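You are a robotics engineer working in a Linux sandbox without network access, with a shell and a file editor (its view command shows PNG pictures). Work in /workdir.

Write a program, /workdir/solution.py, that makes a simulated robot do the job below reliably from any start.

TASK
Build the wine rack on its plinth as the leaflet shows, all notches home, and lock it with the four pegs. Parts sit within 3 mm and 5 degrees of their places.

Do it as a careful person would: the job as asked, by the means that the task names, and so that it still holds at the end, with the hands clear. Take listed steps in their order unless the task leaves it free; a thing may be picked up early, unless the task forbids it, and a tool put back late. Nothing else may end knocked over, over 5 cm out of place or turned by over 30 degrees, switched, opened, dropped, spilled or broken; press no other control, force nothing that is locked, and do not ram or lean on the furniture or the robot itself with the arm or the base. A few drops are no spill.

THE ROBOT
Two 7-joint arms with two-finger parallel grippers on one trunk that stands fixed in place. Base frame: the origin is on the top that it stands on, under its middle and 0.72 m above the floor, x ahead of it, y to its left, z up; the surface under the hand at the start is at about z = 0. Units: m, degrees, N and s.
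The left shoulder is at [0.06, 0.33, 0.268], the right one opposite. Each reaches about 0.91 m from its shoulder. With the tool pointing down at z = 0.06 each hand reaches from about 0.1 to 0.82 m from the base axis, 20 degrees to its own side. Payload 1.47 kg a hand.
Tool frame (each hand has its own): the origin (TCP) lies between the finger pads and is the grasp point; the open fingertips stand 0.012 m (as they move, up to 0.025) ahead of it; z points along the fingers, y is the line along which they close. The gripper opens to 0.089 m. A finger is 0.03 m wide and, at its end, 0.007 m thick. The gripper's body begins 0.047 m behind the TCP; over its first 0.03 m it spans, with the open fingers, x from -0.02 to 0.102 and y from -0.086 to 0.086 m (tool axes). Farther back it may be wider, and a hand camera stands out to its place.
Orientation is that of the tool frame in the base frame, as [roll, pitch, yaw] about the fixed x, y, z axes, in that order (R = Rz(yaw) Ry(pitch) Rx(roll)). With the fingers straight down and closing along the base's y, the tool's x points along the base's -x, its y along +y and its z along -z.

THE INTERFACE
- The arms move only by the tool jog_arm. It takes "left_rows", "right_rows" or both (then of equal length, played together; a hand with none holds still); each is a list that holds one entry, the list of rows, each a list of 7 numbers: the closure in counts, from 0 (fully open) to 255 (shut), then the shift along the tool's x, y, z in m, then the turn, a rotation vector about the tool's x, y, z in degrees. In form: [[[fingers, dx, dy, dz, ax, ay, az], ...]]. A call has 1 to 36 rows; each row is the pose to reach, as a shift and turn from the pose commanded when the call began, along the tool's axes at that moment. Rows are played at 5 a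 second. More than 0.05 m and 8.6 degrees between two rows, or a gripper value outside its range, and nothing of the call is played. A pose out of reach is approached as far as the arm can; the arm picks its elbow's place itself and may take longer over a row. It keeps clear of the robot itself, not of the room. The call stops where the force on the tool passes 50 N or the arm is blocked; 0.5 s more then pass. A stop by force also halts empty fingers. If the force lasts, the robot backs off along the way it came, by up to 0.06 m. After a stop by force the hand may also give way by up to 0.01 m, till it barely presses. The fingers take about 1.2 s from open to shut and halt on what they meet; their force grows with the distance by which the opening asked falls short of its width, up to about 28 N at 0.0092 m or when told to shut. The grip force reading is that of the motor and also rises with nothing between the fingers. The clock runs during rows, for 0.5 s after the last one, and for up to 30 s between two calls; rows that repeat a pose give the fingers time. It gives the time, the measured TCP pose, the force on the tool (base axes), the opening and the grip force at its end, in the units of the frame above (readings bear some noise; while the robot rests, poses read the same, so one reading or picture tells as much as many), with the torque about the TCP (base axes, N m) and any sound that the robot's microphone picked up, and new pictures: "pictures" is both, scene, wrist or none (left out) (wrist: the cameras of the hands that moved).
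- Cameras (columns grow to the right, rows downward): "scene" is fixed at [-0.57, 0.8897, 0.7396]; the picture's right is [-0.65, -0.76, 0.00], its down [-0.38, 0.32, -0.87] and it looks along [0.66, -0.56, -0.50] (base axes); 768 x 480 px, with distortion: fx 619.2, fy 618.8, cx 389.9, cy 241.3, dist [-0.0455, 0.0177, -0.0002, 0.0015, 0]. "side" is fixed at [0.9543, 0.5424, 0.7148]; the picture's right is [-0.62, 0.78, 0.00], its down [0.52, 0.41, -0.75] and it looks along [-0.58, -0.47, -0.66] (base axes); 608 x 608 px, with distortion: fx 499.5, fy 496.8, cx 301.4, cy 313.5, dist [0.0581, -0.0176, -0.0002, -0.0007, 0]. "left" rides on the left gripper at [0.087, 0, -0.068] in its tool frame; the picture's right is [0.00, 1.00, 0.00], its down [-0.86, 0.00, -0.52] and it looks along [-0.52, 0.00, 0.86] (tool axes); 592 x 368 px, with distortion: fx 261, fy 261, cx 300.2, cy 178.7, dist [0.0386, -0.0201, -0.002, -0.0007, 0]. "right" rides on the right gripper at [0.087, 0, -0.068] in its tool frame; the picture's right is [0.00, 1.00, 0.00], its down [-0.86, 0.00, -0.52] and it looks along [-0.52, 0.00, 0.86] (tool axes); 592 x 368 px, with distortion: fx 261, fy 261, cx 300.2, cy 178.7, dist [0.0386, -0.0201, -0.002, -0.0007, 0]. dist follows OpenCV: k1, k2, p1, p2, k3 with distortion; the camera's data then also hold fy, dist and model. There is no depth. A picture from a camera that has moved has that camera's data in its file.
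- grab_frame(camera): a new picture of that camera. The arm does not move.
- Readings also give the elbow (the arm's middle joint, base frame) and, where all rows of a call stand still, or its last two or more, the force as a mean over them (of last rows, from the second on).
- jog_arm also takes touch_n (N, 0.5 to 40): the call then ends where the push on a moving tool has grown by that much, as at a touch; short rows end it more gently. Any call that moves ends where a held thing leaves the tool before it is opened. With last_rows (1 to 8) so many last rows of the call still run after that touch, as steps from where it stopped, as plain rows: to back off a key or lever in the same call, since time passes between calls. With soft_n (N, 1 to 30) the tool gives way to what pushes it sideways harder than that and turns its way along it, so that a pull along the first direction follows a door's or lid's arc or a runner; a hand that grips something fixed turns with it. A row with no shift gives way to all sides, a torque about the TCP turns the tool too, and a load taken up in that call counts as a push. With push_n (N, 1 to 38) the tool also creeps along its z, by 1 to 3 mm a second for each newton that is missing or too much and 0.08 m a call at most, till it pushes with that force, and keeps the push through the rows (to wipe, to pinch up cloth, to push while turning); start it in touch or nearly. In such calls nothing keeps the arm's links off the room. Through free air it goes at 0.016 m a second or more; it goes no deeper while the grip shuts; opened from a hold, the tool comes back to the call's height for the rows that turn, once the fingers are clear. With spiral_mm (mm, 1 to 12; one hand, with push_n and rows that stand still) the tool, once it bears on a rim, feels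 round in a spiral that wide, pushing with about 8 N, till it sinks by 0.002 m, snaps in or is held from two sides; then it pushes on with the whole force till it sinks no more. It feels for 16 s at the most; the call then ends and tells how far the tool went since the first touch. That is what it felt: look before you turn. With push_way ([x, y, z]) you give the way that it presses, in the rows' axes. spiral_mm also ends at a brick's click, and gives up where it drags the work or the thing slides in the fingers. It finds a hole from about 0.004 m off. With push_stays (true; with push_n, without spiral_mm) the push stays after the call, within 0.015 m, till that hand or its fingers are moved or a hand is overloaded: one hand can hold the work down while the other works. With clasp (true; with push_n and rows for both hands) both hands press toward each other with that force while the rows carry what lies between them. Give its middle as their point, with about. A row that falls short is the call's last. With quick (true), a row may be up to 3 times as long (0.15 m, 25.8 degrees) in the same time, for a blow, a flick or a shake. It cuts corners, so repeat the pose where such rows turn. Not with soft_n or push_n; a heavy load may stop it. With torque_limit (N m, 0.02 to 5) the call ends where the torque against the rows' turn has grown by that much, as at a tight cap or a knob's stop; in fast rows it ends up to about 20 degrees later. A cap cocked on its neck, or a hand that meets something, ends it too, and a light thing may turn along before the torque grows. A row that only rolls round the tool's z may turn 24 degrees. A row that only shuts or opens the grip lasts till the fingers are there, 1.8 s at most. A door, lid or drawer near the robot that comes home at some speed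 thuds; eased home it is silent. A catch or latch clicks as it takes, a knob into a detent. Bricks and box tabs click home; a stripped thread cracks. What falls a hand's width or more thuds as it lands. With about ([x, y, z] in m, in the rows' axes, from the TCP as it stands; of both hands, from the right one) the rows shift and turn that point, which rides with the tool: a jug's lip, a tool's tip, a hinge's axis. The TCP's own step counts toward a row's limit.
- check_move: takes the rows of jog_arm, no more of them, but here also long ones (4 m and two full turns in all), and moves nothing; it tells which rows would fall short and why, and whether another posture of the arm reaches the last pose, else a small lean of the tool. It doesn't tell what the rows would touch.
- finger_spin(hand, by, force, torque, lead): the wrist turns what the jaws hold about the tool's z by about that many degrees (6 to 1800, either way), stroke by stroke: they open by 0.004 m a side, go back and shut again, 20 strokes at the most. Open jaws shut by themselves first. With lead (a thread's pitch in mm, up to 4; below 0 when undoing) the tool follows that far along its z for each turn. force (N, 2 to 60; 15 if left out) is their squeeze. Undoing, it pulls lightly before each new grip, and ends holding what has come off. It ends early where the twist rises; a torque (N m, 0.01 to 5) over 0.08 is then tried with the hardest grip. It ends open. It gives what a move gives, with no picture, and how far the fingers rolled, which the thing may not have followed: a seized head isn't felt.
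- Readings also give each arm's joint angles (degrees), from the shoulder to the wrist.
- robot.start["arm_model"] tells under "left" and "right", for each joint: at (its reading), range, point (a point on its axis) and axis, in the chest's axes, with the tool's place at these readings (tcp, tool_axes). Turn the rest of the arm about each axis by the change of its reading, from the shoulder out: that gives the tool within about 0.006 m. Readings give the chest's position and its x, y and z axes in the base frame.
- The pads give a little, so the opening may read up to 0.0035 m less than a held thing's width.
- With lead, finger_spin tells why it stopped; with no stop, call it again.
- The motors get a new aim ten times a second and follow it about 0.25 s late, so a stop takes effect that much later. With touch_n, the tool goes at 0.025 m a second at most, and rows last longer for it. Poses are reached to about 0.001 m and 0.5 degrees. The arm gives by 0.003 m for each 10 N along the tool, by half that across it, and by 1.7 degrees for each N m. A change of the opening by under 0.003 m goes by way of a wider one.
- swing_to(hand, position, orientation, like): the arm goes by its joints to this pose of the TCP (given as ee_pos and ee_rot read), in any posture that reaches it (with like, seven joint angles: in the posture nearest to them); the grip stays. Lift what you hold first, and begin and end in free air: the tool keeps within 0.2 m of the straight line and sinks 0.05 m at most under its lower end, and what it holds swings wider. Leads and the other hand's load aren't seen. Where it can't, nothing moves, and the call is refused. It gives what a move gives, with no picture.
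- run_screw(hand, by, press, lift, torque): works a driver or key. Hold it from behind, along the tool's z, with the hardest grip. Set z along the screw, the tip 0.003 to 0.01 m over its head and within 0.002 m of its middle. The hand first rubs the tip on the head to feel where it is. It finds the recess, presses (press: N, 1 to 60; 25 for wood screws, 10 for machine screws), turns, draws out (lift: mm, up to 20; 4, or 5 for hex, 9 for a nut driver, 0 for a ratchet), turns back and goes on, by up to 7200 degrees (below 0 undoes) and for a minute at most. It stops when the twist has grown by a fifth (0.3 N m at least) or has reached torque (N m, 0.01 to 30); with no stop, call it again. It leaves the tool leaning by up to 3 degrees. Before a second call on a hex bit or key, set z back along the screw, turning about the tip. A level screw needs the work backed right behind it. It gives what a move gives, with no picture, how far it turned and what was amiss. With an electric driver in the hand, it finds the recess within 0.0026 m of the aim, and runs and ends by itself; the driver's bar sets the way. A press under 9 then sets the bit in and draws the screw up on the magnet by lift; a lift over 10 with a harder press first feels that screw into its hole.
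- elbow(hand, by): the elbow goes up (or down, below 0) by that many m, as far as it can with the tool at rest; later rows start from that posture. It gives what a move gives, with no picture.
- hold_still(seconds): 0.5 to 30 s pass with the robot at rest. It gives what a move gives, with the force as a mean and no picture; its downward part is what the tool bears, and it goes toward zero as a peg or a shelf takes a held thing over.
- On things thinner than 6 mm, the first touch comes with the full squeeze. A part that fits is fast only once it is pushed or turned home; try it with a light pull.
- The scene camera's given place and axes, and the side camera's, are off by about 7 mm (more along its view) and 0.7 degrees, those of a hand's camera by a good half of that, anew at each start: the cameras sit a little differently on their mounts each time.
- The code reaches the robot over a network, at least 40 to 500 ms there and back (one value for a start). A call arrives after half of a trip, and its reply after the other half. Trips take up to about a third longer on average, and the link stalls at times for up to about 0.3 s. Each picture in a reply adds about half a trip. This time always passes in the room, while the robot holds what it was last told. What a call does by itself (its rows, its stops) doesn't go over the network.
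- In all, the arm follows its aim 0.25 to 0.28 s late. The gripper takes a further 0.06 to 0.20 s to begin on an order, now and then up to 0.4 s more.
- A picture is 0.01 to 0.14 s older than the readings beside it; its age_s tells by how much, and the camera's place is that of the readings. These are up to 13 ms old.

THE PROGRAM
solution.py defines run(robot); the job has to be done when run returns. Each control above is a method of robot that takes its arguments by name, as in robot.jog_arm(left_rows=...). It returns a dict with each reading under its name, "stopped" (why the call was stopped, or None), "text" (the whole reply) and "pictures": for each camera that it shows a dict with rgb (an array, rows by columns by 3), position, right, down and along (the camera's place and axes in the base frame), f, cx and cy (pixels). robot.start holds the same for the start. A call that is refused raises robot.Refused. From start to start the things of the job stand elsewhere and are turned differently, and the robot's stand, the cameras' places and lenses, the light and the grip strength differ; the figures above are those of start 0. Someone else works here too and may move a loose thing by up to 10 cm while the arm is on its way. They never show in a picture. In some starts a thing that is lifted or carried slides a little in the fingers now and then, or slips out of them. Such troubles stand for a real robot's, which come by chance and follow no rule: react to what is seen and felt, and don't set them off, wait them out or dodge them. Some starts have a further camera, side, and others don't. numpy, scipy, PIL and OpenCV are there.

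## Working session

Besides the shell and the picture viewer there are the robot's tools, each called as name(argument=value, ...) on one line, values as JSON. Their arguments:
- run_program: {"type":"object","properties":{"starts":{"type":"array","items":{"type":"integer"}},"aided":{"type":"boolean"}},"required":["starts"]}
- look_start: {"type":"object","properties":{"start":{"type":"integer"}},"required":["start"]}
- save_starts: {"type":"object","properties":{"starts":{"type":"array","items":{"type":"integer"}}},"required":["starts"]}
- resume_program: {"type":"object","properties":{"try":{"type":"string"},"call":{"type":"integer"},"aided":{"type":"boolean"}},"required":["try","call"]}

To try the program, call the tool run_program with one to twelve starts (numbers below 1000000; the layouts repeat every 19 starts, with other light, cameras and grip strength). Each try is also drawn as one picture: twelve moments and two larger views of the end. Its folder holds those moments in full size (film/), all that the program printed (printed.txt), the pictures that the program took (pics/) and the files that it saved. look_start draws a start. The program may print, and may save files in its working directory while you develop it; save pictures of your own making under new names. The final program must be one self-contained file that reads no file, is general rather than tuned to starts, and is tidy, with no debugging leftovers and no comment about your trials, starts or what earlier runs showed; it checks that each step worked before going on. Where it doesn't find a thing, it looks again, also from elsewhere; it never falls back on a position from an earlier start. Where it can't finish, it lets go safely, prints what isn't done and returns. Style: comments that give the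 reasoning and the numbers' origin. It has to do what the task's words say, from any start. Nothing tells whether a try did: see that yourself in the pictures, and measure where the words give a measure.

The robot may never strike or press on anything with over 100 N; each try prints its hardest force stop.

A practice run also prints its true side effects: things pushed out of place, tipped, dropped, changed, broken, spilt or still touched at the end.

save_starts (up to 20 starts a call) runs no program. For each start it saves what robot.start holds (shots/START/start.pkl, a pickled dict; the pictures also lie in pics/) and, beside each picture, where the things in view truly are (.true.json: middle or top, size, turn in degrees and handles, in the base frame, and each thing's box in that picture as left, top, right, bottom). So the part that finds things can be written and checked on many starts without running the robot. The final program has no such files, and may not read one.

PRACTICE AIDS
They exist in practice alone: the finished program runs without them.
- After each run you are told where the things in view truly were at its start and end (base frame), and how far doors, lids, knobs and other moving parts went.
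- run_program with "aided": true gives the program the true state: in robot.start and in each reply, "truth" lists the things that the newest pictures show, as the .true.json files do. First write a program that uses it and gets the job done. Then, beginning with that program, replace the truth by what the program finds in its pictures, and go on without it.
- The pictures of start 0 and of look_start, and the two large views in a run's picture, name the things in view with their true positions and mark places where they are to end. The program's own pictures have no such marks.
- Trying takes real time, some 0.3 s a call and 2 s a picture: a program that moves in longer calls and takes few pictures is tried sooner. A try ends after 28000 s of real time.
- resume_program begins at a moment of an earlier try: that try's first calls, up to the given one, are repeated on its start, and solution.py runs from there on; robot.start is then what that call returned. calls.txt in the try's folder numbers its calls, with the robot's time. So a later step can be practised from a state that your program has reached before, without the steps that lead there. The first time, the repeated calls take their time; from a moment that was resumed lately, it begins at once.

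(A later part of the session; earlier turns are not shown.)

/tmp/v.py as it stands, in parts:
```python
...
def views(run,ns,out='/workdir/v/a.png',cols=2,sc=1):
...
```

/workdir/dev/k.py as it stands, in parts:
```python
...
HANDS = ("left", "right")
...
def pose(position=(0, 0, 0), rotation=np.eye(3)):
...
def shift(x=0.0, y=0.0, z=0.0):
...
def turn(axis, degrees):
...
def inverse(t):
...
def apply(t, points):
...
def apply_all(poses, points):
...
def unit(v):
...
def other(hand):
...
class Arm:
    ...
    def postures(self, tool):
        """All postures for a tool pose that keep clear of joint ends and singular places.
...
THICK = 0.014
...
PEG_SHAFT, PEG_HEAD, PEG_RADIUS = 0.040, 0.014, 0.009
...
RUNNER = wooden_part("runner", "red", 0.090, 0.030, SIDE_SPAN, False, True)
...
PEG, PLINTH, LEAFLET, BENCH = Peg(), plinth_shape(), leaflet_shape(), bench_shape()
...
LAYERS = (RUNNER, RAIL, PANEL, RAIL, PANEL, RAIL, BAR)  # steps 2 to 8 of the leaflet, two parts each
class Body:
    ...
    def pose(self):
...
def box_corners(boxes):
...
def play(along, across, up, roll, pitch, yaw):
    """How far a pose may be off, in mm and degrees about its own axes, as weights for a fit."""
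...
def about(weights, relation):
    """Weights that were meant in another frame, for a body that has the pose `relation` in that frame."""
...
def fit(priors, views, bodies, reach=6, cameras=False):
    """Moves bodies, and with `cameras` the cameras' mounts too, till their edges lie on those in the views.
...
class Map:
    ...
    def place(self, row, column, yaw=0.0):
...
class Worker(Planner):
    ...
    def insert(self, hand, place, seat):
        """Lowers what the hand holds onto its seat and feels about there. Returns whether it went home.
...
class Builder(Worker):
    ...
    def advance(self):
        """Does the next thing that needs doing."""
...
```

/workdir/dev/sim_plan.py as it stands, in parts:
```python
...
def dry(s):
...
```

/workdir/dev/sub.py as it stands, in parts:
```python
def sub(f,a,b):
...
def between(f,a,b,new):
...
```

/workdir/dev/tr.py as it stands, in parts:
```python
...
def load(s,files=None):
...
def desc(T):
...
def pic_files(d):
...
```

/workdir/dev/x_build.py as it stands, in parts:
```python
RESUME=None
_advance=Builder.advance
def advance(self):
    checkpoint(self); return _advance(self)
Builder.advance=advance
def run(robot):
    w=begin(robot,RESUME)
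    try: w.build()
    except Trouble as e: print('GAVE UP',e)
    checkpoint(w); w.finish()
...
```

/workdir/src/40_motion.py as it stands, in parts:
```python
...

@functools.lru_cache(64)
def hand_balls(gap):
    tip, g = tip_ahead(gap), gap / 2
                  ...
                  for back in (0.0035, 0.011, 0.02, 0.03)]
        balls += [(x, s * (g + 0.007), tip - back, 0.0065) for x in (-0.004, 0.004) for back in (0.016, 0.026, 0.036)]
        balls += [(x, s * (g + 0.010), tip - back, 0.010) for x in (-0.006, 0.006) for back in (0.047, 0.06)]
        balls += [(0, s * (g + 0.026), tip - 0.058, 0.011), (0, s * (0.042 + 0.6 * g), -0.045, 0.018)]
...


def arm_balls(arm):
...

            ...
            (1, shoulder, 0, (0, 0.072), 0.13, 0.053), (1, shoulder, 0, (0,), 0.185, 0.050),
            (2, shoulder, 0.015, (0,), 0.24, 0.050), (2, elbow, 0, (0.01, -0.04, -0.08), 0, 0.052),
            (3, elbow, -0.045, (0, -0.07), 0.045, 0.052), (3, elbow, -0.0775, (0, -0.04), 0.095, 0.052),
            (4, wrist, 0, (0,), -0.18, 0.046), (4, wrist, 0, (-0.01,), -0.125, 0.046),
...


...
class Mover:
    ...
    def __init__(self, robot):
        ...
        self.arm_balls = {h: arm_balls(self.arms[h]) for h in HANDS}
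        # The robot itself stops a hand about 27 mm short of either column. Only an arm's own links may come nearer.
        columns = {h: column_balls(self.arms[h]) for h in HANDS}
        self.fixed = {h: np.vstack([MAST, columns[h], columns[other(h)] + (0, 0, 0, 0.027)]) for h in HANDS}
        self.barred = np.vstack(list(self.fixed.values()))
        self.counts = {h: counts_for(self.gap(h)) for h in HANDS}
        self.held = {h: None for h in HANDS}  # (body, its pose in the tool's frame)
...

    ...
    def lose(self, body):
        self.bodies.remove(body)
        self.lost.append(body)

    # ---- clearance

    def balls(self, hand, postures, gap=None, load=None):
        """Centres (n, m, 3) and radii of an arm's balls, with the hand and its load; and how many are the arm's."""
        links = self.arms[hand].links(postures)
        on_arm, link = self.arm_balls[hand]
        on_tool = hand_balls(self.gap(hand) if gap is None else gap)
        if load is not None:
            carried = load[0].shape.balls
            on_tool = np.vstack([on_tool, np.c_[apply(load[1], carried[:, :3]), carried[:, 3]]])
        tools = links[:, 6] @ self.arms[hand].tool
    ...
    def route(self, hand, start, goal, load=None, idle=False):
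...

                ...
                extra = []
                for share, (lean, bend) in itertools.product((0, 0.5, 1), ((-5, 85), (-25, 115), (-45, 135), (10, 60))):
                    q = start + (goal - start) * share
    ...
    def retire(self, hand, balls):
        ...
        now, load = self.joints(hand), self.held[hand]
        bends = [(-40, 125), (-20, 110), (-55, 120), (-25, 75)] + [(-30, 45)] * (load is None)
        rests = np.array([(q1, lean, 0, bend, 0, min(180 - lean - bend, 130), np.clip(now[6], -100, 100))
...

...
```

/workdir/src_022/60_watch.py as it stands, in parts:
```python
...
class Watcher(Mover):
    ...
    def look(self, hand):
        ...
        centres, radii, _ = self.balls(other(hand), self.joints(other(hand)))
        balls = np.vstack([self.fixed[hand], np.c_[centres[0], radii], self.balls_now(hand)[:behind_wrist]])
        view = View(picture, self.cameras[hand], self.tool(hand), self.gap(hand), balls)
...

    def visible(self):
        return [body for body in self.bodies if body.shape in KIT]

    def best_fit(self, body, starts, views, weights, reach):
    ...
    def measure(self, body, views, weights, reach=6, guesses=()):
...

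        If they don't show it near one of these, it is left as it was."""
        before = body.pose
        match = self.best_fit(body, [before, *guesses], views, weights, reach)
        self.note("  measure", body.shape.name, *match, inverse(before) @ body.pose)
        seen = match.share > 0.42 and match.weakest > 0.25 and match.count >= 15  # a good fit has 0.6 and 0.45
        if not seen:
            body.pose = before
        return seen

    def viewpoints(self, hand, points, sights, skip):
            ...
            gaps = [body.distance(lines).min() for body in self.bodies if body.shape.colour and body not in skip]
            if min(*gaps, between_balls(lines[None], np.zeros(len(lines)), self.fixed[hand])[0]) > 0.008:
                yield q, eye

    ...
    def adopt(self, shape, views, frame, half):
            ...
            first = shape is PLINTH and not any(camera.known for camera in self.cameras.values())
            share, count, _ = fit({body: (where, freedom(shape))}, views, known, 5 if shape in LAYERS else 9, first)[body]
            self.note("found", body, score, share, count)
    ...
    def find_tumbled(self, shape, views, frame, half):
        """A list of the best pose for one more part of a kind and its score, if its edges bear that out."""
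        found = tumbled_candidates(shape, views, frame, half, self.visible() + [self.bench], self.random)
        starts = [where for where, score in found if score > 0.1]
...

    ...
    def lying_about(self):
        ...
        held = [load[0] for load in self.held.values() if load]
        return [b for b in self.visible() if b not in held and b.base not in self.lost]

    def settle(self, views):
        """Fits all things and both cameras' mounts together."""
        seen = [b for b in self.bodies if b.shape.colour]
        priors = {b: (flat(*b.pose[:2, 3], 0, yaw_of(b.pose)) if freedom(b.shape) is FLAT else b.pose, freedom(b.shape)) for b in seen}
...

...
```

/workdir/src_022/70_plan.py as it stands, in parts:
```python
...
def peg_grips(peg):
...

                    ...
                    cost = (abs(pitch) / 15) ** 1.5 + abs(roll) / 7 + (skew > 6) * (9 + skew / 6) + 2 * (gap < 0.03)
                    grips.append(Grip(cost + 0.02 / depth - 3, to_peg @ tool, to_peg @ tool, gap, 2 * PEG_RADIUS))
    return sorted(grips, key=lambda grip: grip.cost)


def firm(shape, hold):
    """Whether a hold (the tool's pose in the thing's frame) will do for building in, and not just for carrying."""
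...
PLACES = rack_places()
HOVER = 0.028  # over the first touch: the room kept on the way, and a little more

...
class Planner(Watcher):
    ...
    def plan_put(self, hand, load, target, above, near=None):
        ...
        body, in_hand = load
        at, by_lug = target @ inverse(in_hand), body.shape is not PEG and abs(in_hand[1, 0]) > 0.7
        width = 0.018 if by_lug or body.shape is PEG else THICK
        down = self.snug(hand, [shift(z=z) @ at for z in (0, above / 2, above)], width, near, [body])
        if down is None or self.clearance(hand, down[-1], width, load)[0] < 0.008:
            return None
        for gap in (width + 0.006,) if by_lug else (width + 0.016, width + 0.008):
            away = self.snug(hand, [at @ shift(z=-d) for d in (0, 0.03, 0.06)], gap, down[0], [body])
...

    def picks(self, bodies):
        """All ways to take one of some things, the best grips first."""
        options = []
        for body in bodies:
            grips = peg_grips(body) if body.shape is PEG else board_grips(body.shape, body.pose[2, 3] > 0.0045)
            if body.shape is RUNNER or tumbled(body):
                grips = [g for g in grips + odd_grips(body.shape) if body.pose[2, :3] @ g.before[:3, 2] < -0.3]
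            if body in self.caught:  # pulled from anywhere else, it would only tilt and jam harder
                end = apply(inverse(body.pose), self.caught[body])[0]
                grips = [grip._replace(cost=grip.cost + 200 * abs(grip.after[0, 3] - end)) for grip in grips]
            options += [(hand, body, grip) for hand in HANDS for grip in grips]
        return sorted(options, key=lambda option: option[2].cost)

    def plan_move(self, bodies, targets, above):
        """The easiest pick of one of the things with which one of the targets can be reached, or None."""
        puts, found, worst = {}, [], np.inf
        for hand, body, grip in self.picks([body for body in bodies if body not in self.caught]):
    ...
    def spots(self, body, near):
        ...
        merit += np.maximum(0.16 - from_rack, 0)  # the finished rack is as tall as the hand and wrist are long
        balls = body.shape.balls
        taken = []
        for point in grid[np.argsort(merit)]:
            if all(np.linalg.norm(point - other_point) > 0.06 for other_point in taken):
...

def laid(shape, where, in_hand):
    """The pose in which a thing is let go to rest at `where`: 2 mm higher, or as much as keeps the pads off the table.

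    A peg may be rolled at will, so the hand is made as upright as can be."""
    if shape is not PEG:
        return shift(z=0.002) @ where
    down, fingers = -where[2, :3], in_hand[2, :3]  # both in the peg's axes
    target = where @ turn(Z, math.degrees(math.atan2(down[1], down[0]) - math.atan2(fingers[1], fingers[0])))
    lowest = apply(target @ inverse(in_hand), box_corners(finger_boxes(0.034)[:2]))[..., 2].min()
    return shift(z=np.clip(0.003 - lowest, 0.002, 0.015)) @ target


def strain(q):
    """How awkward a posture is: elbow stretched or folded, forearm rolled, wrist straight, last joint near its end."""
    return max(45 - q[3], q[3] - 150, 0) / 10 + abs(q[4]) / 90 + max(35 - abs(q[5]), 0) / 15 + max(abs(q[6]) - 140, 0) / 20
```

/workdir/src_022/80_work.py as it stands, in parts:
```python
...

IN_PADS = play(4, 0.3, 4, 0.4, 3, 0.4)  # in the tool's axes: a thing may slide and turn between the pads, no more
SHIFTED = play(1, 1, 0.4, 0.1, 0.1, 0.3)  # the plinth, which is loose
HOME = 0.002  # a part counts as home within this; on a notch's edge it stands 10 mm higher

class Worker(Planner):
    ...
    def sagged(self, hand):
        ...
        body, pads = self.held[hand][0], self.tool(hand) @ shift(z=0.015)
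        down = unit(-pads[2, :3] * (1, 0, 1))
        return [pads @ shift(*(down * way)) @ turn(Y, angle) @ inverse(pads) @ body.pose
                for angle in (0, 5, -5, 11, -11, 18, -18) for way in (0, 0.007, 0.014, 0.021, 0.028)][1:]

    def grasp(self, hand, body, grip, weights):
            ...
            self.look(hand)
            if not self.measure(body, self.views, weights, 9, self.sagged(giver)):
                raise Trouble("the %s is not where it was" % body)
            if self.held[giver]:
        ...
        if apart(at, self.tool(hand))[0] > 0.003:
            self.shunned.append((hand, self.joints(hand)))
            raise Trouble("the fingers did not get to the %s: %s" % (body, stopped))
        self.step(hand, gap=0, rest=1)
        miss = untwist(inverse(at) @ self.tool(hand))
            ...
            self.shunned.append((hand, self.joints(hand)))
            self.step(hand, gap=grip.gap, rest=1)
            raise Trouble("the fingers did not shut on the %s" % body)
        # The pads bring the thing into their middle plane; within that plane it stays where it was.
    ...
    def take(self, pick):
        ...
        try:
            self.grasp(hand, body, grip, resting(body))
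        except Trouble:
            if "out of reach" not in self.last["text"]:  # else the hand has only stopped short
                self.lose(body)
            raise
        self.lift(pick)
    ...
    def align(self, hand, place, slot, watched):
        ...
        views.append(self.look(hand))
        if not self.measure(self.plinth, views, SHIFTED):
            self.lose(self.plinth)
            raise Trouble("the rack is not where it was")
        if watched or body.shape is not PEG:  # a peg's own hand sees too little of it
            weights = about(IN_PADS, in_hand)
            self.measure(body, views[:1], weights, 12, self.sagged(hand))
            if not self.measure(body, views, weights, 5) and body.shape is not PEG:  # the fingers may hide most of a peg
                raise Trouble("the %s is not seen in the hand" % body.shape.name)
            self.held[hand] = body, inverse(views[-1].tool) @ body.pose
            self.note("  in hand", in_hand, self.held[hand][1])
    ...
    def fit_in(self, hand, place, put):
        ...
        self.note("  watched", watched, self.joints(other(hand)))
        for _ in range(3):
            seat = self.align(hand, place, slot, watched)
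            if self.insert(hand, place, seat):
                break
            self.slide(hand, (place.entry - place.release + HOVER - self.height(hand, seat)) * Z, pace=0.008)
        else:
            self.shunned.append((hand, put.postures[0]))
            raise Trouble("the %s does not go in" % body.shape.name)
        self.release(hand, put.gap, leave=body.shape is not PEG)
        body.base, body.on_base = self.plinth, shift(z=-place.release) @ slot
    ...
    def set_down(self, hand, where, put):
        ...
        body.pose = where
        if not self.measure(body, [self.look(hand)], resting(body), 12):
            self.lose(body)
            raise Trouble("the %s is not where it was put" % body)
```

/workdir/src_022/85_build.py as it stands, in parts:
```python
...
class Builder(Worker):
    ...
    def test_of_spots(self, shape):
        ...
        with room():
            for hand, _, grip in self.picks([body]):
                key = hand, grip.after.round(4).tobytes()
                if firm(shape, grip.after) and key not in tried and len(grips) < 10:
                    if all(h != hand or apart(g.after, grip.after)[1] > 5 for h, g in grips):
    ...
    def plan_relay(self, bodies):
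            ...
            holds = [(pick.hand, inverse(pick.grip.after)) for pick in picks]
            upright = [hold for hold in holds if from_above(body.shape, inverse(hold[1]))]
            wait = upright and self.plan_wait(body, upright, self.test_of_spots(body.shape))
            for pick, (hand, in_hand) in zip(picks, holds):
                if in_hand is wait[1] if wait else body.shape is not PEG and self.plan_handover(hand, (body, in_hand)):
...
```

```bash
cd /workdir && sed -n '/#11[0-9] /,/#14[0-9] /p' runs/022_start48/log.txt | cut -c1-200 | head -40; cat dev/sim_plan.py
```

```text
 228.6 #110   shut 0.018 27.700 (-0.4 -0.3 -1.1 | -0.31 -0.45 -0.19) [-0.3  0.1  0.9]
 230.0 #111   lift None 0.018 [ 0.4  0.1 -0.8] -0.120
 233.0 #112   lift None 0.018 [ 0.2 -0.9 -0.7] -0.039
 233.0 #112 == checkpoint 1 cpu 66
 233.0 #112 fit right runner (148.0 0.0 13.0 | 0.00 0.00 90.00) [  24.0275   32.9879    0.      103.0376  -40.5064   21.1054 -117.3776]
 245.3 #117   watched True [10.6 42.7 -0.1 46.3 29.  87.7 96.6]
 245.3 #119   measure plinth 0.627 159 0.590 (0.1 0.1 -0.1 | 0.00 -0.01 0.09)
 245.3 #119   measure runner 0.657 41 0.453 (-0.0 0.9 -13.2 | -0.55 0.02 -0.17)
 245.3 #119   measure runner 0.342 101 0.208 (-0.2 1.2 -1.4 | 1.51 0.20 0.09)
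       TROUBLE the runner is not seen in the hand
 245.3 #119 == checkpoint 1 cpu 69
 245.3 #119 fit right runner (148.0 0.0 13.0 | 0.00 -0.00 90.00) [  24.0424   33.0187    0.      103.0184  -40.4882   21.0574 -117.4603]
 250.3 #121   watched True [10.5 42.7 -0.1 46.4 29.  87.6 96.5]
 250.3 #123   measure plinth 0.610 160 0.567 (-0.1 -0.0 -0.2 | -0.00 -0.00 0.01)
 250.3 #123   measure runner 0.632 46 0.393 (0.1 1.8 -12.0 | 0.76 -0.15 -0.05)
 250.3 #123   measure runner 0.304 97 0.199 (0.1 0.7 -0.2 | 1.50 -0.08 0.06)
       TROUBLE the runner is not seen in the hand
 250.3 #123 == checkpoint 1 cpu 71
 250.3 #123 fit right runner (148.0 -0.0 13.0 | 0.00 0.00 90.00) [  24.0401   33.035     0.      103.0333  -40.5374   21.0275 -117.4224]
 255.5 #125   watched True [10.6 41.9 -0.3 47.7 29.1 87.  96.6]
 255.5 #127   measure plinth 0.608 167 0.545 (-0.4 0.1 0.0 | -0.00 -0.01 -0.04)
 255.5 #127   measure runner 0.674 45 0.449 (0.1 1.4 -11.9 | -0.01 -0.14 -0.11)
 255.5 #127   measure runner 0.333 112 0.189 (-0.1 -0.3 -0.9 | -0.79 0.05 -0.03)
       TROUBLE the runner is not seen in the hand
 255.5 #127 == checkpoint 1 cpu 74
 255.5 #127 fit right runner (148.0 -0.0 13.0 | 0.00 0.00 90.00) [  24.0611   32.985     0.      103.1003  -40.6295   21.0394 -117.2782]
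 260.7 #129   watched True [10.6 41.9 -0.3 47.7 29.1 87.  96.6]
 260.7 #131   measure plinth 0.616 167 0.567 (-0.0 0.0 0.0 | 0.00 -0.01 -0.01)
 260.7 #131   measure runner 0.662 45 0.441 (0.1 1.4 -12.0 | 0.16 -0.14 -0.08)
 260.7 #131   measure runner 0.345 110 0.196 (0.2 -0.3 -0.4 | -0.55 -0.21 -0.10)
       TROUBLE the runner is not seen in the hand
 260.7 #131 == checkpoint 1 cpu 76
 260.7 #131 fit right runner (148.0 -0.0 13.0 | 0.00 -0.00 90.00) [  24.061    32.9664    0.      103.119   -40.6644   21.0343 -117.2368]
 265.7 #133   watched True [10.6 41.9 -0.3 47.7 29.1 87.  96.6]
 265.7 #135   measure plinth 0.599 167 0.545 (-0.0 0.0 -0.0 | -0.01 -0.00 0.01)
 265.7 #135   measure runner 0.676 44 0.481 (0.1 1.7 -11.9 | 0.59 -0.11 -0.06)
 265.7 #135   measure runner 0.332 110 0.198 (-0.0 0.4 -0.5 | 0.74 -0.02 -0.08)
       TROUBLE the runner is not seen in the hand
 265.7 #135 == checkpoint 1 cpu 78
 265.7 #135 fit right runner (148.0 -0.0 13.0 | 0.00 0.00 90.00) [  24.0681   32.965     0.      103.1218  -40.6855   21.0372 -117.2209]
# dry run of the whole job with perfect execution: planning and routes only
import sys,time; sys.path.insert(0,'/workdir/dev')
from tr import *
from tr import _P
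class Dry(Builder):
    def setq(s,h,q):
        s.last[h+'_joint angles']=list(q); T=s.arms[h].forward(q)[0]
        s.last[h+'_ee_pos']=T[:3,3]; s.last[h+'_ee_rot']=Rotation.from_matrix(T[:3,:3]).as_euler('xyz',degrees=True)
    def slide(s,h,way,**k): s.setq(h,s.arms[h].posture(shift(*way)@s.tool(h),s.joints(h)))
    def follow(s,h,way): s.setq(h,way[-1])
    def take(s,p):
        s.last[p.hand+'_finger_gap']=p.grip.gap; s.go(p.hand,p.approach[0],then=[*p.approach,*p.lift]); s.setq(p.hand,p.lift[-1]); s.last[p.hand+'_finger_gap']=0.014
        s.held[p.hand]=p.body,inverse(p.grip.after); s.out.append('%s%s%.0f'%({PANEL:'P',RAIL:'R',RUNNER:'U',BAR:'B',PEG:'g'}[p.body.shape],p.hand[0],p.grip.cost))
    def drop(s,h,put):
        (abs(s.joints(h)-put.postures[0]).max()<1 or s.go(h,put.postures[0],then=put.postures)); s.setq(h,put.postures[-1]); s.last[h+'_finger_gap']=put.gap; b=s.held[h][0]; s.held[h]=None; return b
    def fit_in(s,h,place,put):
        s.go(h,put.postures[0],then=put.postures); b=s.held[h][0]; e=(b.shape.high[0]-0.02)*(b.shape is not PEG)
        ok=s.stand_by(h,place,put)
        if ok:
            eye=apply(s.tool(other(h))@s.cameras[other(h)].mount,np.zeros(3)); d=eye-put.target[:3,3]; s.out[-1]+='/%.0f,%.0f'%(np.linalg.norm(d)*100,math.degrees(math.acos(abs(unit(d)@s.tool(h)[:3,1]))))
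        else: s.out[-1]+='/BLIND'
        b=s.drop(h,put); b.base,b.on_base=s.plinth,place.slot; s.built[place.number]=b
    def set_down(s,h,where,put):
        b=s.drop(h,put); b.pose=where; s.out[-1]+='>(%.2f,%.2f)'%tuple(b.middle[:2])
def dry(s):
    w=mover(s,Dry); w.robot.n=0; return restore(w,'/tmp/dry%d.pkl'%s)
def save(w,path):
    d={k:x for k,x in w.__dict__.items() if k not in SKIP}; d['last']={k:x for k,x in w.last.items() if k not in('pictures','arm_model')}
    with open(path,'wb') as f:
        p=_P(f); p.dump(d); i=0
        while i<len(p.objs): p.dump(p.objs[i].__dict__); i+=1
for s in map(int,sys.argv[1:] if __name__=='__main__' else []):
    w=mover(s,Dry); w.last=dict(w.last); w.bodies=lay(s); w.bench=w.all(BENCH)[0]; w.out=[]; t=time.process_time(); fails=0
    for h in HANDS: w.cameras[h]=cp('011_start3',51).cameras[h]
    for h in HANDS: w.setq(h,np.array([0,-20,0,110,0,90,0.]))
    while len(w.built)<18 and fails<3 and len(w.out)<40:
        t1=time.process_time()
        if not fails: save(w,'/tmp/dry%d.pkl'%s)
        try: w.advance(); fails=0; w.shunned=[]
        except Trouble as e: w.out.append('[%s]'%e); fails+=1
        if time.process_time()-t1>8: w.out.append('{%.0fs}'%(time.process_time()-t1))
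    print(s,len(w.built),'%.0fs'%(time.process_time()-t),' '.join(w.out),flush=True)
```

```bash
cd /workdir && python3 - <<'E'
import sys; sys.path.insert(0,'dev')
from sub import *
M='40_motion.py'
sub(M,"(2, elbow, 0, (0.01, -0.04, -0.08), 0, 0.052),","(2, elbow, 0, (0.01, -0.04, -0.085), 0, 0.055),")
sub(M,"(3, elbow, -0.045, (0, -0.07), 0.045, 0.052)","(3, elbow, -0.045, (0, -0.075), 0.045, 0.055)")
sub(M,"@functools.lru_cache(64)\ndef hand_balls","@functools.lru_cache(256)\ndef hand_balls")
sub(M,"""        balls += [(x, s * (g + 0.007), tip - back, 0.0065) for x in (-0.004, 0.004) for back in (0.016, 0.026, 0.036)]
""","""        balls += [(x, s * (g + 0.006), tip - back, 0.0015) for x in (-0.014, 0.014) for back in (0.0012, 0.009, 0.018)]
        balls += [(x, s * (g + 0.007), tip - back, 0.0065) for x in (-0.004, 0.004) for back in (0.016, 0.026, 0.036)]
        balls += [(x, s * (g + 0.0115), tip - back, 0.002) for x in (-0.0085, 0.0085) for back in (0.0125, 0.021)]
""")
sub(M,"""        columns = {h: column_balls(self.arms[h]) for h in HANDS}
""","""        columns = {h: column_balls(self.arms[h]) for h in HANDS}
        self.trunk = np.vstack([MAST, *columns.values()])
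""")
sub(M,"""        # The robot itself stops a hand about 27 mm short of either column. Only an arm's own links may come nearer.
        columns = {h: column_balls(self.arms[h]) for h in HANDS}
        self.trunk = np.vstack([MAST, *columns.values()])
""","""        columns = {h: column_balls(self.arms[h]) for h in HANDS}
        self.trunk = np.vstack([MAST, *columns.values()])
        # The robot itself stops a hand about 27 mm short of either column. Only an arm's own links may come nearer.
""")
sub(M,"""        self.lost.append(body)

""","""        self.lost.append(body)

    @contextlib.contextmanager
    def attempt(self, hand, posture):
        \"\"\"Sees to it that a posture which leads to trouble is not planned for again.\"\"\"
        try:
            yield
        except Trouble:
            self.shunned.append((hand, posture))
            raise

""")
W='60_watch.py'
sub(W,"np.vstack([self.fixed[hand], np.c_[centres[0], radii]","np.vstack([self.trunk, np.c_[centres[0], radii]")
sub(W,"between_balls(lines[None], np.zeros(len(lines)), self.fixed[hand])[0])","between_balls(lines[None], np.zeros(len(lines)), self.trunk)[0])")
sub(W,"""        return [body for body in self.bodies if body.shape in KIT]
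""","""        return [body for body in self.bodies if body.shape.colour]
""")
sub(W,"""        If they don't show it near one of these, it is left as it was.\"\"\"
""","""        Returns whether they show it near one of these, or None if too little of it is in sight to tell.\"\"\"
""")
sub(W,"""        seen = match.share > 0.42 and match.weakest > 0.25 and match.count >= 15  # a good fit has 0.6 and 0.45
        if not seen:
            body.pose = before
        return seen
""","""        seen = None if match.count < 15 else bool(match.share > 0.42 and match.weakest > 0.25)  # good: 0.6 and 0.45
        if not seen:
            body.pose = before
        return seen
""")
sub(W,"self.visible() + [self.bench], self.random)","self.visible(), self.random)")
sub(W,"return [b for b in self.visible() if b not in held and b.base not in self.lost]","return [b for b in self.bodies if b.shape in KIT and b not in held and b.base not in self.lost]")
sub(W,"seen = [b for b in self.bodies if b.shape.colour]","seen = self.visible()")
sub(W,"fit({body: (where, freedom(shape))}, views, known, 5 if shape in LAYERS else 9, first)[body]","fit({body: (where, freedom(shape))}, views, known + [self.bench], 5 if shape in LAYERS else 9, first)[body]")
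E
grep -n "self.visible()" src/*.py
```

```text
src/60_watch.py:63:            match = fit({body: (start, weights)}, views, self.visible(), reach)[body]
src/60_watch.py:203:        found = tumbled_candidates(shape, views, frame, half, self.visible(), self.random)
src/60_watch.py:217:        shares = [fit({probe: (probe.pose, SEATED)}, views, self.visible(), 3)[probe].share for probe in probes]
src/60_watch.py:237:        seen = self.visible()
src/60_watch.py:276:                share, count, weakest = fit({body: (before, resting(body))}, self.views, self.visible(), 4)[body]
src/60_watch.py:286:        self.look_at(point, 0.38, skip=self.visible())
src/60_watch.py:288:            self.look_at(point, 0.36, 0, (38, 25), skip=self.visible(), headings=[heading + a for a in (0, 25, -25)])
```

```bash
cd /workdir && python3 - <<'E'
import sys; sys.path.insert(0,'dev')
from sub import *
W='60_watch.py'
sub(W,"self.look_at(point, 0.38, skip=self.visible())","self.look_at(point, 0.38, skip=self.lying_about())")
sub(W,"(38, 25), skip=self.visible(), headings","(38, 25), skip=self.lying_about(), headings")
K='80_work.py'
sub(K,"""IN_PADS = play(4, 0.3, 4, 0.4, 3, 0.4)  # in the tool's axes: a thing may slide and turn between the pads, no more
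""","""IN_PADS = play(4, 0.3, 4, 0.4, 3, 0.4)  # in the tool's axes: a thing may slide and turn between the pads, no more
BY_LUG = play(2, 1, 4, 4, 2, 2)  # a part that is held by a lug droops by some degrees, as the pads give
""")
sub(K,"""        down = unit(-pads[2, :3] * (1, 0, 1))
        return [pads @ shift(*(down * way)) @ turn(Y, angle) @ inverse(pads) @ body.pose
""","""        down, across = unit(-pads[2, :3] * (1, 0, 1)), self.held[hand][1][:3, 1]
        return [pads @ shift(*(down * way)) @ turn(across, angle) @ inverse(pads) @ body.pose
""")
sub(K,"""            if not self.measure(body, self.views, weights, 9, self.sagged(giver)):
""","""            if self.measure(body, self.views, weights, 9, self.sagged(giver)) is False:
""")
sub(K,"""            self.shunned.append((hand, self.joints(hand)))
            raise Trouble("the fingers did not get""","""            if "touch" in (stopped or ""):  # the other hand, or this one the other way round, would fare no better
                self.shunned += [(h, q) for h in HANDS for a in (0, 180) for q in self.arms[h].postures(at @ turn(Z, a))]
            raise Trouble("the fingers did not get""")
sub(K,"""            self.shunned.append((hand, self.joints(hand)))
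            self.step(hand, gap=grip.gap, rest=1)
""","""            self.step(hand, gap=grip.gap, rest=1)
""")
sub(K,"""        try:
            self.grasp(hand, body, grip, resting(body))
        except Trouble:
""","""        try:
            self.grasp(hand, body, grip, resting(body))
        except Trouble:
            self.shunned.append((hand, pick.approach[-1]))
""")
sub(K,"""        if not self.measure(self.plinth, views, SHIFTED):
            self.lose""","""        if self.measure(self.plinth, views, SHIFTED) is False:
            self.lose""")
sub(K,"""            weights = about(IN_PADS, in_hand)
            self.measure(body, views[:1], weights, 12, self.sagged(hand))
            if not self.measure(body, views, weights, 5) and body.shape is not PEG:  # the fingers may hide most of a peg
                raise Trouble("the %s is not seen in the hand" % body.shape.name)
""","""            weights, guesses = about(BY_LUG if by_lug(body.shape, in_hand) else IN_PADS, in_hand), self.sagged(hand)
            self.measure(body, views[:1], weights, 12, guesses)
            if not self.measure(body, views, weights, 5) and body.shape is not PEG:  # the fingers may hide most of a peg
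                if not self.measure(body, views, weights, 9, guesses):
                    raise Trouble("the %s is not seen in the hand" % body.shape.name)
""")
sub(K,"""        for _ in range(3):
            seat = self.align(hand, place, slot, watched)
            if self.insert(hand, place, seat):
                break
            self.slide(hand, (place.entry - place.release + HOVER - self.height(hand, seat)) * Z, pace=0.008)
        else:
            self.shunned.append((hand, put.postures[0]))
            raise Trouble("the %s does not go in" % body.shape.name)
""","""        with self.attempt(hand, put.postures[0]):
            for _ in range(3):
                seat = self.align(hand, place, slot, watched)
                if self.insert(hand, place, seat):
                    break
                self.slide(hand, (place.entry - place.release + HOVER - self.height(hand, seat)) * Z, pace=0.008)
            else:
                raise Trouble("the %s does not go in" % body.shape.name)
""")
sub(K,"""        if not self.measure(body, [self.look(hand)], resting(body), 12):
""","""        if self.measure(body, [self.look(hand)], resting(body), 12) is False:
""")
P='70_plan.py'
sub(P,"""def firm(shape, hold):""",'''def by_lug(shape, hold):
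    """Whether the fingers close along a part. The hold may be given either way round."""
    return shape is not PEG and max(abs(hold[0, 1]), abs(hold[1, 0])) > 0.7 > abs(hold[1, 1])


def firm(shape, hold):''')
E
grep -h "down .*touch\|down .*[a-z]" runs/022*/log.txt | grep -v "down None" | grep -v "set down" | cut -c1-220 | grep -v "None$" | sort -k4 | head -20
```

```text
 925.8 #520   down (1.2 -0.6 -1.1 | 0.10 -0.10 0.00) [ 0.7 -1.   0. ] [ 0.03  0.13 -0.04] stopped in row 6 (left hand): the force on the tool changed by as much as was asked; the commanded pose now lies on the row's line
 918.9 #564   down stopped in row 4 (left hand): the force on the tool changed by as much as was asked; the commanded pose now lies on the row's line, as far along as the tool got (0.5 -0.5 -7.6 | 0.09 0.15 0.39) [ 4.8  
 967.9 #592   down stopped in row 4 (left hand): the force on the tool changed by as much as was asked; the commanded pose now lies on the row's line, as far along as the tool got (0.5 0.0 -7.1 | -0.23 0.01 -0.26) [ 2.6 
 902.7 #521   down stopped in row 5 (right hand): the arm was blocked (forearm on something outside); the commanded pose is now the measured one (0.9 13.4 -25.8 | -2.59 -0.46 -0.11) [-0.1  0.5  0.9]
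 481.2 #207   down stopped in row 6 (left hand): the force on the tool changed by as much as was asked; the commanded pose now lies on the row's line, as far along as the tool got (0.1 -0.2 -31.2 | -0.30 0.29 -0.76) [-0.
```

```bash
cd /workdir && python3 - <<'E'
import sys; sys.path.insert(0,'dev')
from sub import *
K='80_work.py'
sub(K,'''if "touch" in (stopped or ""):''','''if "force" in (stopped or ""):''')
P='70_plan.py'
between(P,'def by_lug(shape, hold):','def firm(shape, hold):','''def by_lug(shape, in_hand):
    """Whether the fingers close along a part rather than across it."""
    return shape is not PEG and abs(in_hand[1, 0]) > 0.7


''')
sub(P,"""        at, by_lug = target @ inverse(in_hand), body.shape is not PEG and abs(in_hand[1, 0]) > 0.7
        width = 0.018 if by_lug or body.shape is PEG else THICK
""","""        at, lug = target @ inverse(in_hand), by_lug(body.shape, in_hand)
        width = 0.018 if lug or body.shape is PEG else THICK
""")
sub(P,"for gap in (width + 0.006,) if by_lug else","for gap in (width + 0.006,) if lug else")
between(P,'    def picks(self, bodies):','    def plan_move(','''    def picks(self, bodies):
        """All ways to take one of some things, the best grips first. With under 5 mm to spare, a grip costs more."""
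        options = []
        for body in bodies:
            grips = grips_for(body)
            balls = np.array([hand_balls(grip.gap) for grip in grips])
            balls, tools = balls[:, balls[0, :, 3] < 0.008], body.pose @ [grip.before for grip in grips]  # the fingers
            centres = balls[..., :3] @ tools[:, :3, :3].transpose(0, 2, 1) + tools[:, None, :3, 3]
            for grip, room in zip(grips, self.gaps(centres, balls[0, :, 3], (body, self.bench))):
                cost = grip.cost + 1500 * max(0.005 - room, 0)
                if body in self.caught:  # pulled from anywhere but over the catch, it would only tilt and jam harder
                    cost += 200 * abs(grip.after[0, 3] - apply(inverse(body.pose), self.caught[body])[0])
                options += [(hand, body, grip._replace(cost=cost)) for hand in HANDS if room > 0]
        return sorted(options, key=lambda option: option[2].cost)

''')
sub(P,"""def by_lug(shape, in_hand):""",'''def grips_for(body):
    if body.shape is PEG:
        return peg_grips(body)
    grips = board_grips(body.shape, body.pose[2, 3] > 0.0045)
    if body.shape is RUNNER or tumbled(body):
        grips = [grip for grip in grips + odd_grips(body.shape) if body.pose[2, :3] @ grip.before[:3, 2] < -0.3]
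    return sorted(grips, key=lambda grip: grip.cost)


def by_lug(shape, in_hand):''')
sub(P,"""                    grips.append(Grip(cost + 0.02 / depth - 3, to_peg @ tool, to_peg @ tool, gap, 2 * PEG_RADIUS))
    return sorted(grips, key=lambda grip: grip.cost)
""","""                    grips.append(Grip(cost + 0.02 / depth - 3, to_peg @ tool, to_peg @ tool, gap, 2 * PEG_RADIUS))
    return sorted(grips, key=lambda grip: grip.cost)
""")
sub(P,"""        balls = body.shape.balls
        taken = []
""","""        if body.shape is PEG:  # it may roll in a circle 0.13 m wide, and no hand can get it from beside the partition
            merit += np.maximum(abs(apply(inverse(self.bench.pose), grid))[:, :2] - (0.5, 0.2), 0).sum(1) * 2
        balls, taken = body.shape.balls, []
""")
between(P,'def laid(shape, where, in_hand):','def strain(q):','''def laid(shape, where, in_hand):
    """The pose in which a thing is let go to rest at `where`: 2 mm higher, or as much as keeps the pads off the table.

    A peg may be turned about its axis at will, so that turn is taken with which it falls least from an upright hand."""
    if shape is not PEG:
        return shift(z=0.002) @ where
    targets = where @ PEG_TURNS
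    tools = targets @ inverse(in_hand)
    lowest = apply_all(tools, box_corners(finger_boxes(0.034)[:2]).reshape(-1, 3))[..., 2].min(1)
    falls = np.maximum(0.003 - lowest, 0.002)
    best = np.argmin(falls + 0.03 * tools[:, 2, 2])
    return shift(z=min(falls[best], 0.015)) @ targets[best]


''')
sub(P,"""HOVER = 0.028""","""PEG_TURNS = np.array([turn(Z, angle) for angle in range(0, 360, 3)])
HOVER = 0.028""")
B='85_build.py'
sub(B,"""            for hand, _, grip in self.picks([body]):
                key = hand, grip.after.round(4).tobytes()
""","""            for grip, hand in itertools.product(grips_for(body), HANDS):
                key = hand, grip.after.round(4).tobytes()
""")
sub(B,"""            upright = [hold for hold in holds if from_above(body.shape, inverse(hold[1]))]
""","""            upright = [hold for hold in holds if from_above(body.shape, inverse(hold[1]))]
            upright.sort(key=lambda hold: round(laid(body.shape, stance(body.shape), hold[1])[2, 3] / 0.004))
""")
E
dev/build.sh dev/x_common.py dev/x_build.py; (python3 dev/sim_plan.py 0 1 2 3 4 5 6 7 8 9 > /tmp/d1.txt 2>&1 &) ; timeout 570 python3 dev/sim_plan.py 10 11 12 13 14 15 16 17 18 > /tmp/d2.txt 2>&1; cat /tmp/d1.txt /tmp/d2.txt
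```

```text
0 18 63s Ur2/28,33 Ul6/29,44 Rr2/29,35 Rr2/29,35 Pr1/29,35 Pr1/29,35 Rr2/29,35 Rr2/29,35 Pr1/29,35 Pr1/29,35 Rl2/29,35 Rr5/29,35 Br1/30,46 Br1/29,35 gl0/26,38 gr0/27,26 gr1/27,26 gl3/27,26
1 18 56s gl2>(0.61,-0.02) Ul2/28,33 Ul2/28,33 Rl2/29,35 Rl2/29,35 Pl1/29,35 Pl1/29,35 Rr2/29,35 Rr2/29,35 Pl1/29,35 Pl1/30,46 Rr2/29,35 Rr6/38,49 Bl5/29,35 Bl7/29,35 gr0/27,26 gr0/27,26 gl1/27,26 gl1/27,26
2 18 65s gl10>(0.26,-0.00) Ur2/28,33 Ur12/29,44 Rl2/29,35 Rr2/37,34 Pr1/29,35 Pr1/30,46 Rr2/29,35 Rr2/29,35 Pr1/29,35 Pr1/30,46 Rr2/29,35 Rr2/30,46 Br1/29,35 Br2/29,41 gr0/27,34 gr0/35,26 gr0/35,47 gr2/26,38
3 18 41s Ul2/28,33 Ur2/29,44 Rl2/29,35 Rl2/29,35 Pl1/29,35 Pr1/29,35 Rl2/29,35 Rl2/29,35 Pl1/29,35 Pl1/29,35 Rl2/29,35 Rl2/29,35 Bl1/30,46 Bl1/29,35 gr0/27,26 gl1/27,26 gr0/26,38 gl2/27,34
4 18 64s Ur2/28,39 Ur13 {12s}/28,39 Rl2/29,35 Rr2/29,35 Pr1/29,35 Pr1/29,41 Rr2/29,35 Rr2/29,35 Pr1/29,35 Pr1/29,35 Rr2/29,35 Rr2/29,35 Bl2/29,35 Br3/29,35 gl0/27,26 gl0/27,26 gr0/27,34 gr4/35,47
5 18 91s Ul2/37,55 Ur4/28,33 Rl2/29,41 Rl2/29,35 Pr1/29,35 Pl1/30,46 Rl2/29,35 Rl2/29,35 Pl1/29,35 Pl1/29,35 Rl2/29,41 Rl2/29,41 Bl1/29,35 Bl2/30,46 gl1/27,26 gl4/26,43 [no free way for the right arm] gl4 {11s}/34,44 gl30 {9s}>(0.36,-0.27) gl0/27,26
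6 18 64s gl4>(0.45,0.63) gl13>(0.53,0.64) Ul2/28,22 Ul6/28,39 Rr2/29,35 Rr2/29,35 Pl1/29,41 Pl1/29,41 Rr2/29,35 Rr2/29,35 Pl1/29,35 Pl1/29,41 Rr2/29,35 Rr3/29,35 Bl1/29,35 Bl3/30,46 gl0/27,26 gl0/27,26 gl1/35,42 gl15>(0.48,0.31) gl0/27,26
7 18 39s Ul2/29,44 Ul5/28,33 Rl2/29,41 Rl2/38,45 Pl1/29,35 Pl1/29,35 Rr2/29,35 Rr2/29,35 Pl1/29,35 Pl1/29,35 Rr2/29,35 Rr3/30,46 Bl1/29,35 Bl1/29,35 gl2/27,34 gr2/35,34 gl5/27,26 gr13/27,27
8 18 49s gl0>(0.36,0.02) gl9>(0.36,0.26) Ul2/28,33 Ul8/28,33 Rl2/30,57 Rl2/29,41 Pl1/29,35 Pl1/29,35 Rr2/30,46 Rr3/29,35 Pl1/29,35 Pl1/29,35 Rr2/29,35 Rr4/30,46 Bl1/29,35 Bl1/29,35 gr0/27,26 gr0/27,26 gl0/27,34 gl7/27,25
10 18 173s Ur2/28,33 Ul12 {49s}>(0.14,0.01) Ul33 {58s}/29,44 Rl2/29,35 Rr2/30,59 Pr1/29,41 Pr1/29,35 Rr2/30,50 Rr2/29,35 Pr1/29,35 Pr1/29,41 Rr2/29,35 Rr2/29,35 Br2/29,35 Br2/30,46 gl0/27,26 gl1/27,26 gr1/35,42 gr0/27,26
11 18 42s gl28>(0.55,-0.01) Ul2/28,39 Ul2/29,44 Rr2/29,35 Rl2/29,35 Pl1/30,46 Pl1/30,46 Rr2/29,35 Rr2/29,35 Pl1/30,46 Pl1/29,35 Rr2/29,35 Rr15/29,35 Bl1/29,35 Bl1/29,35 gr0/27,26 gr0/26,38 gl4/27,34 gl10/27,26
12 18 43s gl0>(0.35,0.15) gl10>(0.35,0.07) Ul2/28,33 Ul2/28,33 Rl2/29,41 Rr2/29,35 Pl1/29,35 Pl1/29,35 Rr2/29,35 Rr3/29,35 Pl1/29,35 Pl1/29,35 Rr2/29,35 Rr10/30,46 Bl1/29,35 Bl4/30,46 gr0/27,26 gr0/27,26 gr0/27,26 gl2/27,26
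13 18 67s gr1>(0.12,0.07) Ul2/28,33 Ul8/29,55 Rl2/28,24 Rl2/29,41 Pr1/29,35 Pl1/29,35 Rl2/29,35 Rl2/29,35 Pl1/29,35 Pl4/29,35 Rl2/29,35 Rl2/29,35 Bl2/30,46 Bl2/29,35 gr0/27,26 gr0/46,27 gr1 {9s}/27,26 gr4/27,27
14 18 57s Ul2/29,48 Ul2/29,44 Rl2/29,35 Rl2/29,35 Pl1/29,35 Pl1/30,46 Rl2/29,35 Rr2/29,35 Pl1/29,35 Pl1/29,35 Rr2/29,35 Rr2/29,35 Bl2/29,35 Bl9/30,46 gr0/27,26 gr0/27,26 gr8/27,26 gr1 {8s}>(0.55,-0.08) gl0/27,34
15 18 90s Ur2/28,39 Ur12 {24s}/29,44 {10s} Rr2/29,35 Rr2/29,35 Pr1/30,46 Pr1/30,46 Rr2/30,46 Rr2/30,46 Pr1/30,46 Pr1/30,46 Rr2/29,35 Rl3/29,35 Br2/30,46 Br3/29,35 gl0/27,26 gl4/27,25 gr7/27,27 gr7/27,27
16 18 50s gl2>(0.35,0.07) gl25>(0.35,0.23) gl19>(0.43,-0.08) Ul2/29,44 Ul2/28,33 Rl2/37,50 Rr2/29,35 Pl1/29,35 Pl1/29,35 Rr2/28,24 Rr3/29,35 Pl1/29,35 Pl1/29,35 Rr2/29,35 Rr4/30,46 Bl1/29,35 Bl10/29,35 gr0/27,26 gr0/27,26 gr0/27,26 gr1/27,26
```

```bash
cd /workdir && sleep 30; tail -n1 /tmp/d1.txt; (timeout 570 python3 dev/sim_plan.py 17 > /tmp/d2.txt 2>&1 &); timeout 300 python3 dev/sim_plan.py 18; sleep 20; cat /tmp/d2.txt
```

```text
9 18 52s Ur2/29,57 Ul6/37,64 Rl2/30,46 Rr2/29,35 Pl1/30,58 Pl1/29,35 Rr2/29,41 Rr2/29,35 Pl1/29,41 Pl1/29,35 Rr4/29,41 Rr8/29,35 Bl2/29,35 Bl7/29,35 gl0/27,26 gl0/27,26 gl1/27,26 gr10 [no free way for the right arm]>(0.56,-0.02) gr0/27,26
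18 0 9s gr9 [no free way for the right arm] [no free way for the right arm] [no free way for the right arm]
```

```bash
cd /workdir && cat /tmp/d2.txt; cat > /tmp/t.py <<'E'
import sys; sys.path.insert(0,'/workdir/dev')
from sim_plan import *
w=dry(18); w.out=[]
print(w.held, w.joints('left'), w.joints('right'))
for h in HANDS: print(h, w.clearance(h,w.joints(h),load=w.held[h]), w.clearance(h,w.joints(h),load=w.held[h],idle=True))
og=w.go
def go(h,goal,then=(),**k):
    print('goal',h,goal,w.clearance(h,goal,load=w.held[h]),w.route(h,w.joints(h),goal,w.held[h]) is not None)
    try: og(h,goal,then,**k)
    finally:
        print(w.joints('left'),w.joints('right'))
        c,r,n=w.balls(h,np.vstack([goal,*then]),load=w.held[h]); print(between_balls(c,r,w.balls_now(other(h))))
w.go=go
try: w.advance()
except Trouble as e: print(e)
for q1 in range(-110,71,20):
    print(q1,[round(float(w.clearance('left',np.array([q1,l,0,b,0,min(180-l-b,130),0.]))[0]),3) for l,b in [(-40, 125), (-20, 110), (-55, 120), (-25, 75),(-30,45)]])
print(desc(w.bench.pose))
E
python3 /tmp/t.py
```

```text
{'left': None, 'right': (<k.Body object at 0x7f8d8538d6a0>, array([[-4.61091310e-05,  1.03853434e-01,  9.94592611e-01,
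        -5.96755567e-03],
       [ 9.74469303e-01, -2.23302031e-01,  2.33619417e-02,
        -1.40171650e-04],
       [ 2.24520768e-01,  9.69201046e-01, -1.01191687e-01,
         2.33186467e-02],
       [ 0.00000000e+00,  0.00000000e+00,  0.00000000e+00,
         1.00000000e+00]]))} [  0. -20.   0. 110.   0.  90.   0.] [  10.23783627   53.78575758    0.           62.25214393    5.21643021
   51.72850046 -111.29413454]
left [0.00966624] [0.00966624]
right [0.03859981] [0.03859981]
goal right [60.13739635 60.86752956  0.         45.71978569 -2.06848173 73.48072012
 59.50168883] [0.02747205] True
[  0. -20.   0. 110.   0.  90.   0.] [  10.  -20.    0.  110.    0.   90. -100.]
[-0.02127799 -0.02127799  0.00848626  0.03840736  0.03840736  0.00858802
 -0.02087636]
no free way for the right arm
-110 [-0.167, -0.204, -0.096, -0.16, -0.01]
-90 [-0.163, -0.189, -0.11, -0.179, -0.019]
-70 [-0.167, -0.204, -0.096, -0.16, -0.01]
-50 [-0.146, -0.182, -0.055, -0.107, 0.013]
-30 [-0.084, -0.111, -0.025, -0.034, 0.027]
-10 [-0.006, -0.025, 0.014, 0.023, 0.021]
10 [-0.025, 0.002, -0.051, -0.002, -0.007]
30 [-0.053, -0.004, -0.084, -0.017, -0.037]
50 [-0.073, 0.001, -0.121, -0.018, -0.055]
70 [-0.074, 0.011, -0.132, -0.008, -0.058]
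(614.1 -200.4 0.1 | 0.00 0.03 90.02)
```

```bash
cd /workdir && cat /tmp/d2.txt; cat > /tmp/t.py <<'E'
import sys; sys.path.insert(0,'/workdir/dev')
from sim_plan import *
w=dry(18); w.out=[]
L=[(-40,125),(-20,110),(-10,120),(0,120),(10,130),(-25,75),(-10,75),(0,75),(10,75),(-30,45),(-15,45),(0,45),(10,45)]
print(L)
for q1 in range(-70,91,20):
    print(q1,[round(float(w.clearance('left',np.array([q1,l,0,b,0,min(180-l-b,130),0.]))[0]*1000)) for l,b in L])
for r in ('018_start18','022_start37'):
    try:
        ns=sorted(pic_files('runs/'+r)); print(r,[(n,int(1000*w.clearance('left',np.array(pickle.load(open(f'runs/{r}/views/{n:03d}.pkl','rb'))['last']['left_joint angles']))[0])) for n in ns][:70])
    except Exception as e: print(e)
E
python3 /tmp/t.py
```

```text
[(-40, 125), (-20, 110), (-10, 120), (0, 120), (10, 130), (-25, 75), (-10, 75), (0, 75), (10, 75), (-30, 45), (-15, 45), (0, 45), (10, 45)]
-70 [-167, -204, -189, -190, -183, -160, -195, -195, -193, -10, -149, -204, -199]
-50 [-146, -182, -200, -194, -192, -107, -175, -205, -203, 13, -99, -171, -202]
-30 [-84, -111, -158, -162, -161, -34, -105, -147, -177, 27, -37, -94, -135]
-10 [-6, -25, -35, -44, -43, 23, 0, -14, -50, 21, 15, 2, -10]
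10 [-25, 2, 11, 20, -8, -2, 11, 20, 21, -7, 7, 20, 21]
30 [-53, -4, 21, 40, -11, -17, 21, 40, 40, -37, 9, 40, 40]
50 [-73, 1, 40, 40, 4, -18, 40, 40, 40, -55, 15, 40, 40]
70 [-74, 11, 40, 40, -18, -8, 40, 40, 40, -58, 30, 40, 40]
90 [-68, 7, 40, -14, 7, -13, 40, 40, 40, -54, 27, 40, 40]
018_start18 [(4, 40), (6, 40), (8, 40), (10, 40), (12, 40), (14, 40), (16, 40), (18, 40), (20, 40), (22, 40), (24, 40), (26, 40), (29, -2), (31, -2), (34, -26), (36, 6), (38, 40), (40, 40), (42, 31), (46, 1), (49, 1), (51, 1), (54, 1), (56, 1), (69, -9), (74, -9), (76, -9), (88, -9), (94, 40), (96, 37), (105, -9), (106, -9), (115, -8), (116, -8), (120, 23), (122, 26), (133, 40), (134, 40), (141, 40), (142, 40), (148, 0), (150, 0), (160, 40), (161, 40), (168, 40), (169, 40), (172, 1), (174, 1), (183, 19), (184, 19), (191, 19), (192, 19), (195, 27), (197, 28), (206, 39), (207, 39), (214, 40), (215, 40), (220, 21), (222, 21), (233, 40), (234, 40), (241, 40), (242, 40), (245, 40), (247, 40), (258, 40), (259, 40), (266, 40), (267, 40)]
022_start37 [(3, 40), (6, 40), (8, 40), (10, 40), (12, 40), (14, 40), (16, 40), (18, 40), (20, 40), (22, 40), (24, 40), (27, 40), (30, 40), (33, 40), (37, 3), (40, 3), (43, 26), (46, 3), (49, 40), (51, 40), (53, 32), (60, 1), (65, 1), (67, 1), (73, 1), (75, 1), (88, 22), (93, 22), (95, 22), (110, -8), (116, 40), (118, 35), (127, -10), (128, -10), (135, -9), (136, -9), (140, 22), (142, 26), (154, 40), (155, 40), (162, 40), (163, 40), (173, 40), (175, 40), (190, 20), (191, 20), (198, 20), (199, 20), (205, 0), (207, 0), (217, 40), (218, 40), (225, 40), (226, 40), (236, 40), (238, 29), (248, 37), (249, 37), (256, 40), (257, 40), (262, 22), (264, 22), (274, 40), (275, 40), (282, 40), (283, 40), (285, 40), (287, 40), (300, 40), (301, 40)]
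```

```bash
cd /workdir && python3 - <<'E'
import sys; sys.path.insert(0,'dev')
from sub import *
sub('40_motion.py',"bends = [(-40, 125), (-20, 110), (-55, 120), (-25, 75)] + [(-30, 45)] * (load is None)","bends = [(-40, 125), (-20, 110), (-55, 120), (0, 120), (-25, 75), (0, 75)] + [(-30, 45), (0, 45)] * (load is None)")
sub('40_motion.py',"for share, (lean, bend) in itertools.product((0, 0.5, 1), ((-5, 85), (-25, 115), (-45, 135), (10, 60))):","for share, (lean, bend) in itertools.product((0, 0.5, 1), ((-5, 85), (-25, 115), (-45, 135), (10, 60))):")
E
dev/build.sh dev/x_common.py dev/x_build.py; cat /tmp/d2.txt; ps aux | grep sim_plan | head -3; timeout 300 python3 dev/sim_plan.py 18; cat /tmp/d2.txt
```

```text
17 18 59s gl21>(0.18,0.00) Ur2/29,48 Ur3/28,22 Rr2/29,51 Rr2/30,46 Pr1/29,35 Pr1/29,35 Rr2/30,46 Rr2/29,35 Pr1/29,35 Pr1/30,50 Rr2/29,35 Rr2/29,35 Br1/29,35 Br1/30,46 gr1/27,26 gr1/27,26 gr2/26,38 gl16 {8s}>(0.13,-0.02) gr1/59,55
agent     9473  0.0  0.0   3752  2344 ?        R    01:04   0:00 grep sim_plan
18 0 18s gr9 [no free way for the right arm] [no free way for the right arm] [no free way for the right arm]
17 18 59s gl21>(0.18,0.00) Ur2/29,48 Ur3/28,22 Rr2/29,51 Rr2/30,46 Pr1/29,35 Pr1/29,35 Rr2/30,46 Rr2/29,35 Pr1/29,35 Pr1/30,50 Rr2/29,35 Rr2/29,35 Br1/29,35 Br1/30,46 gr1/27,26 gr1/27,26 gr2/26,38 gl16 {8s}>(0.13,-0.02) gr1/59,55
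```

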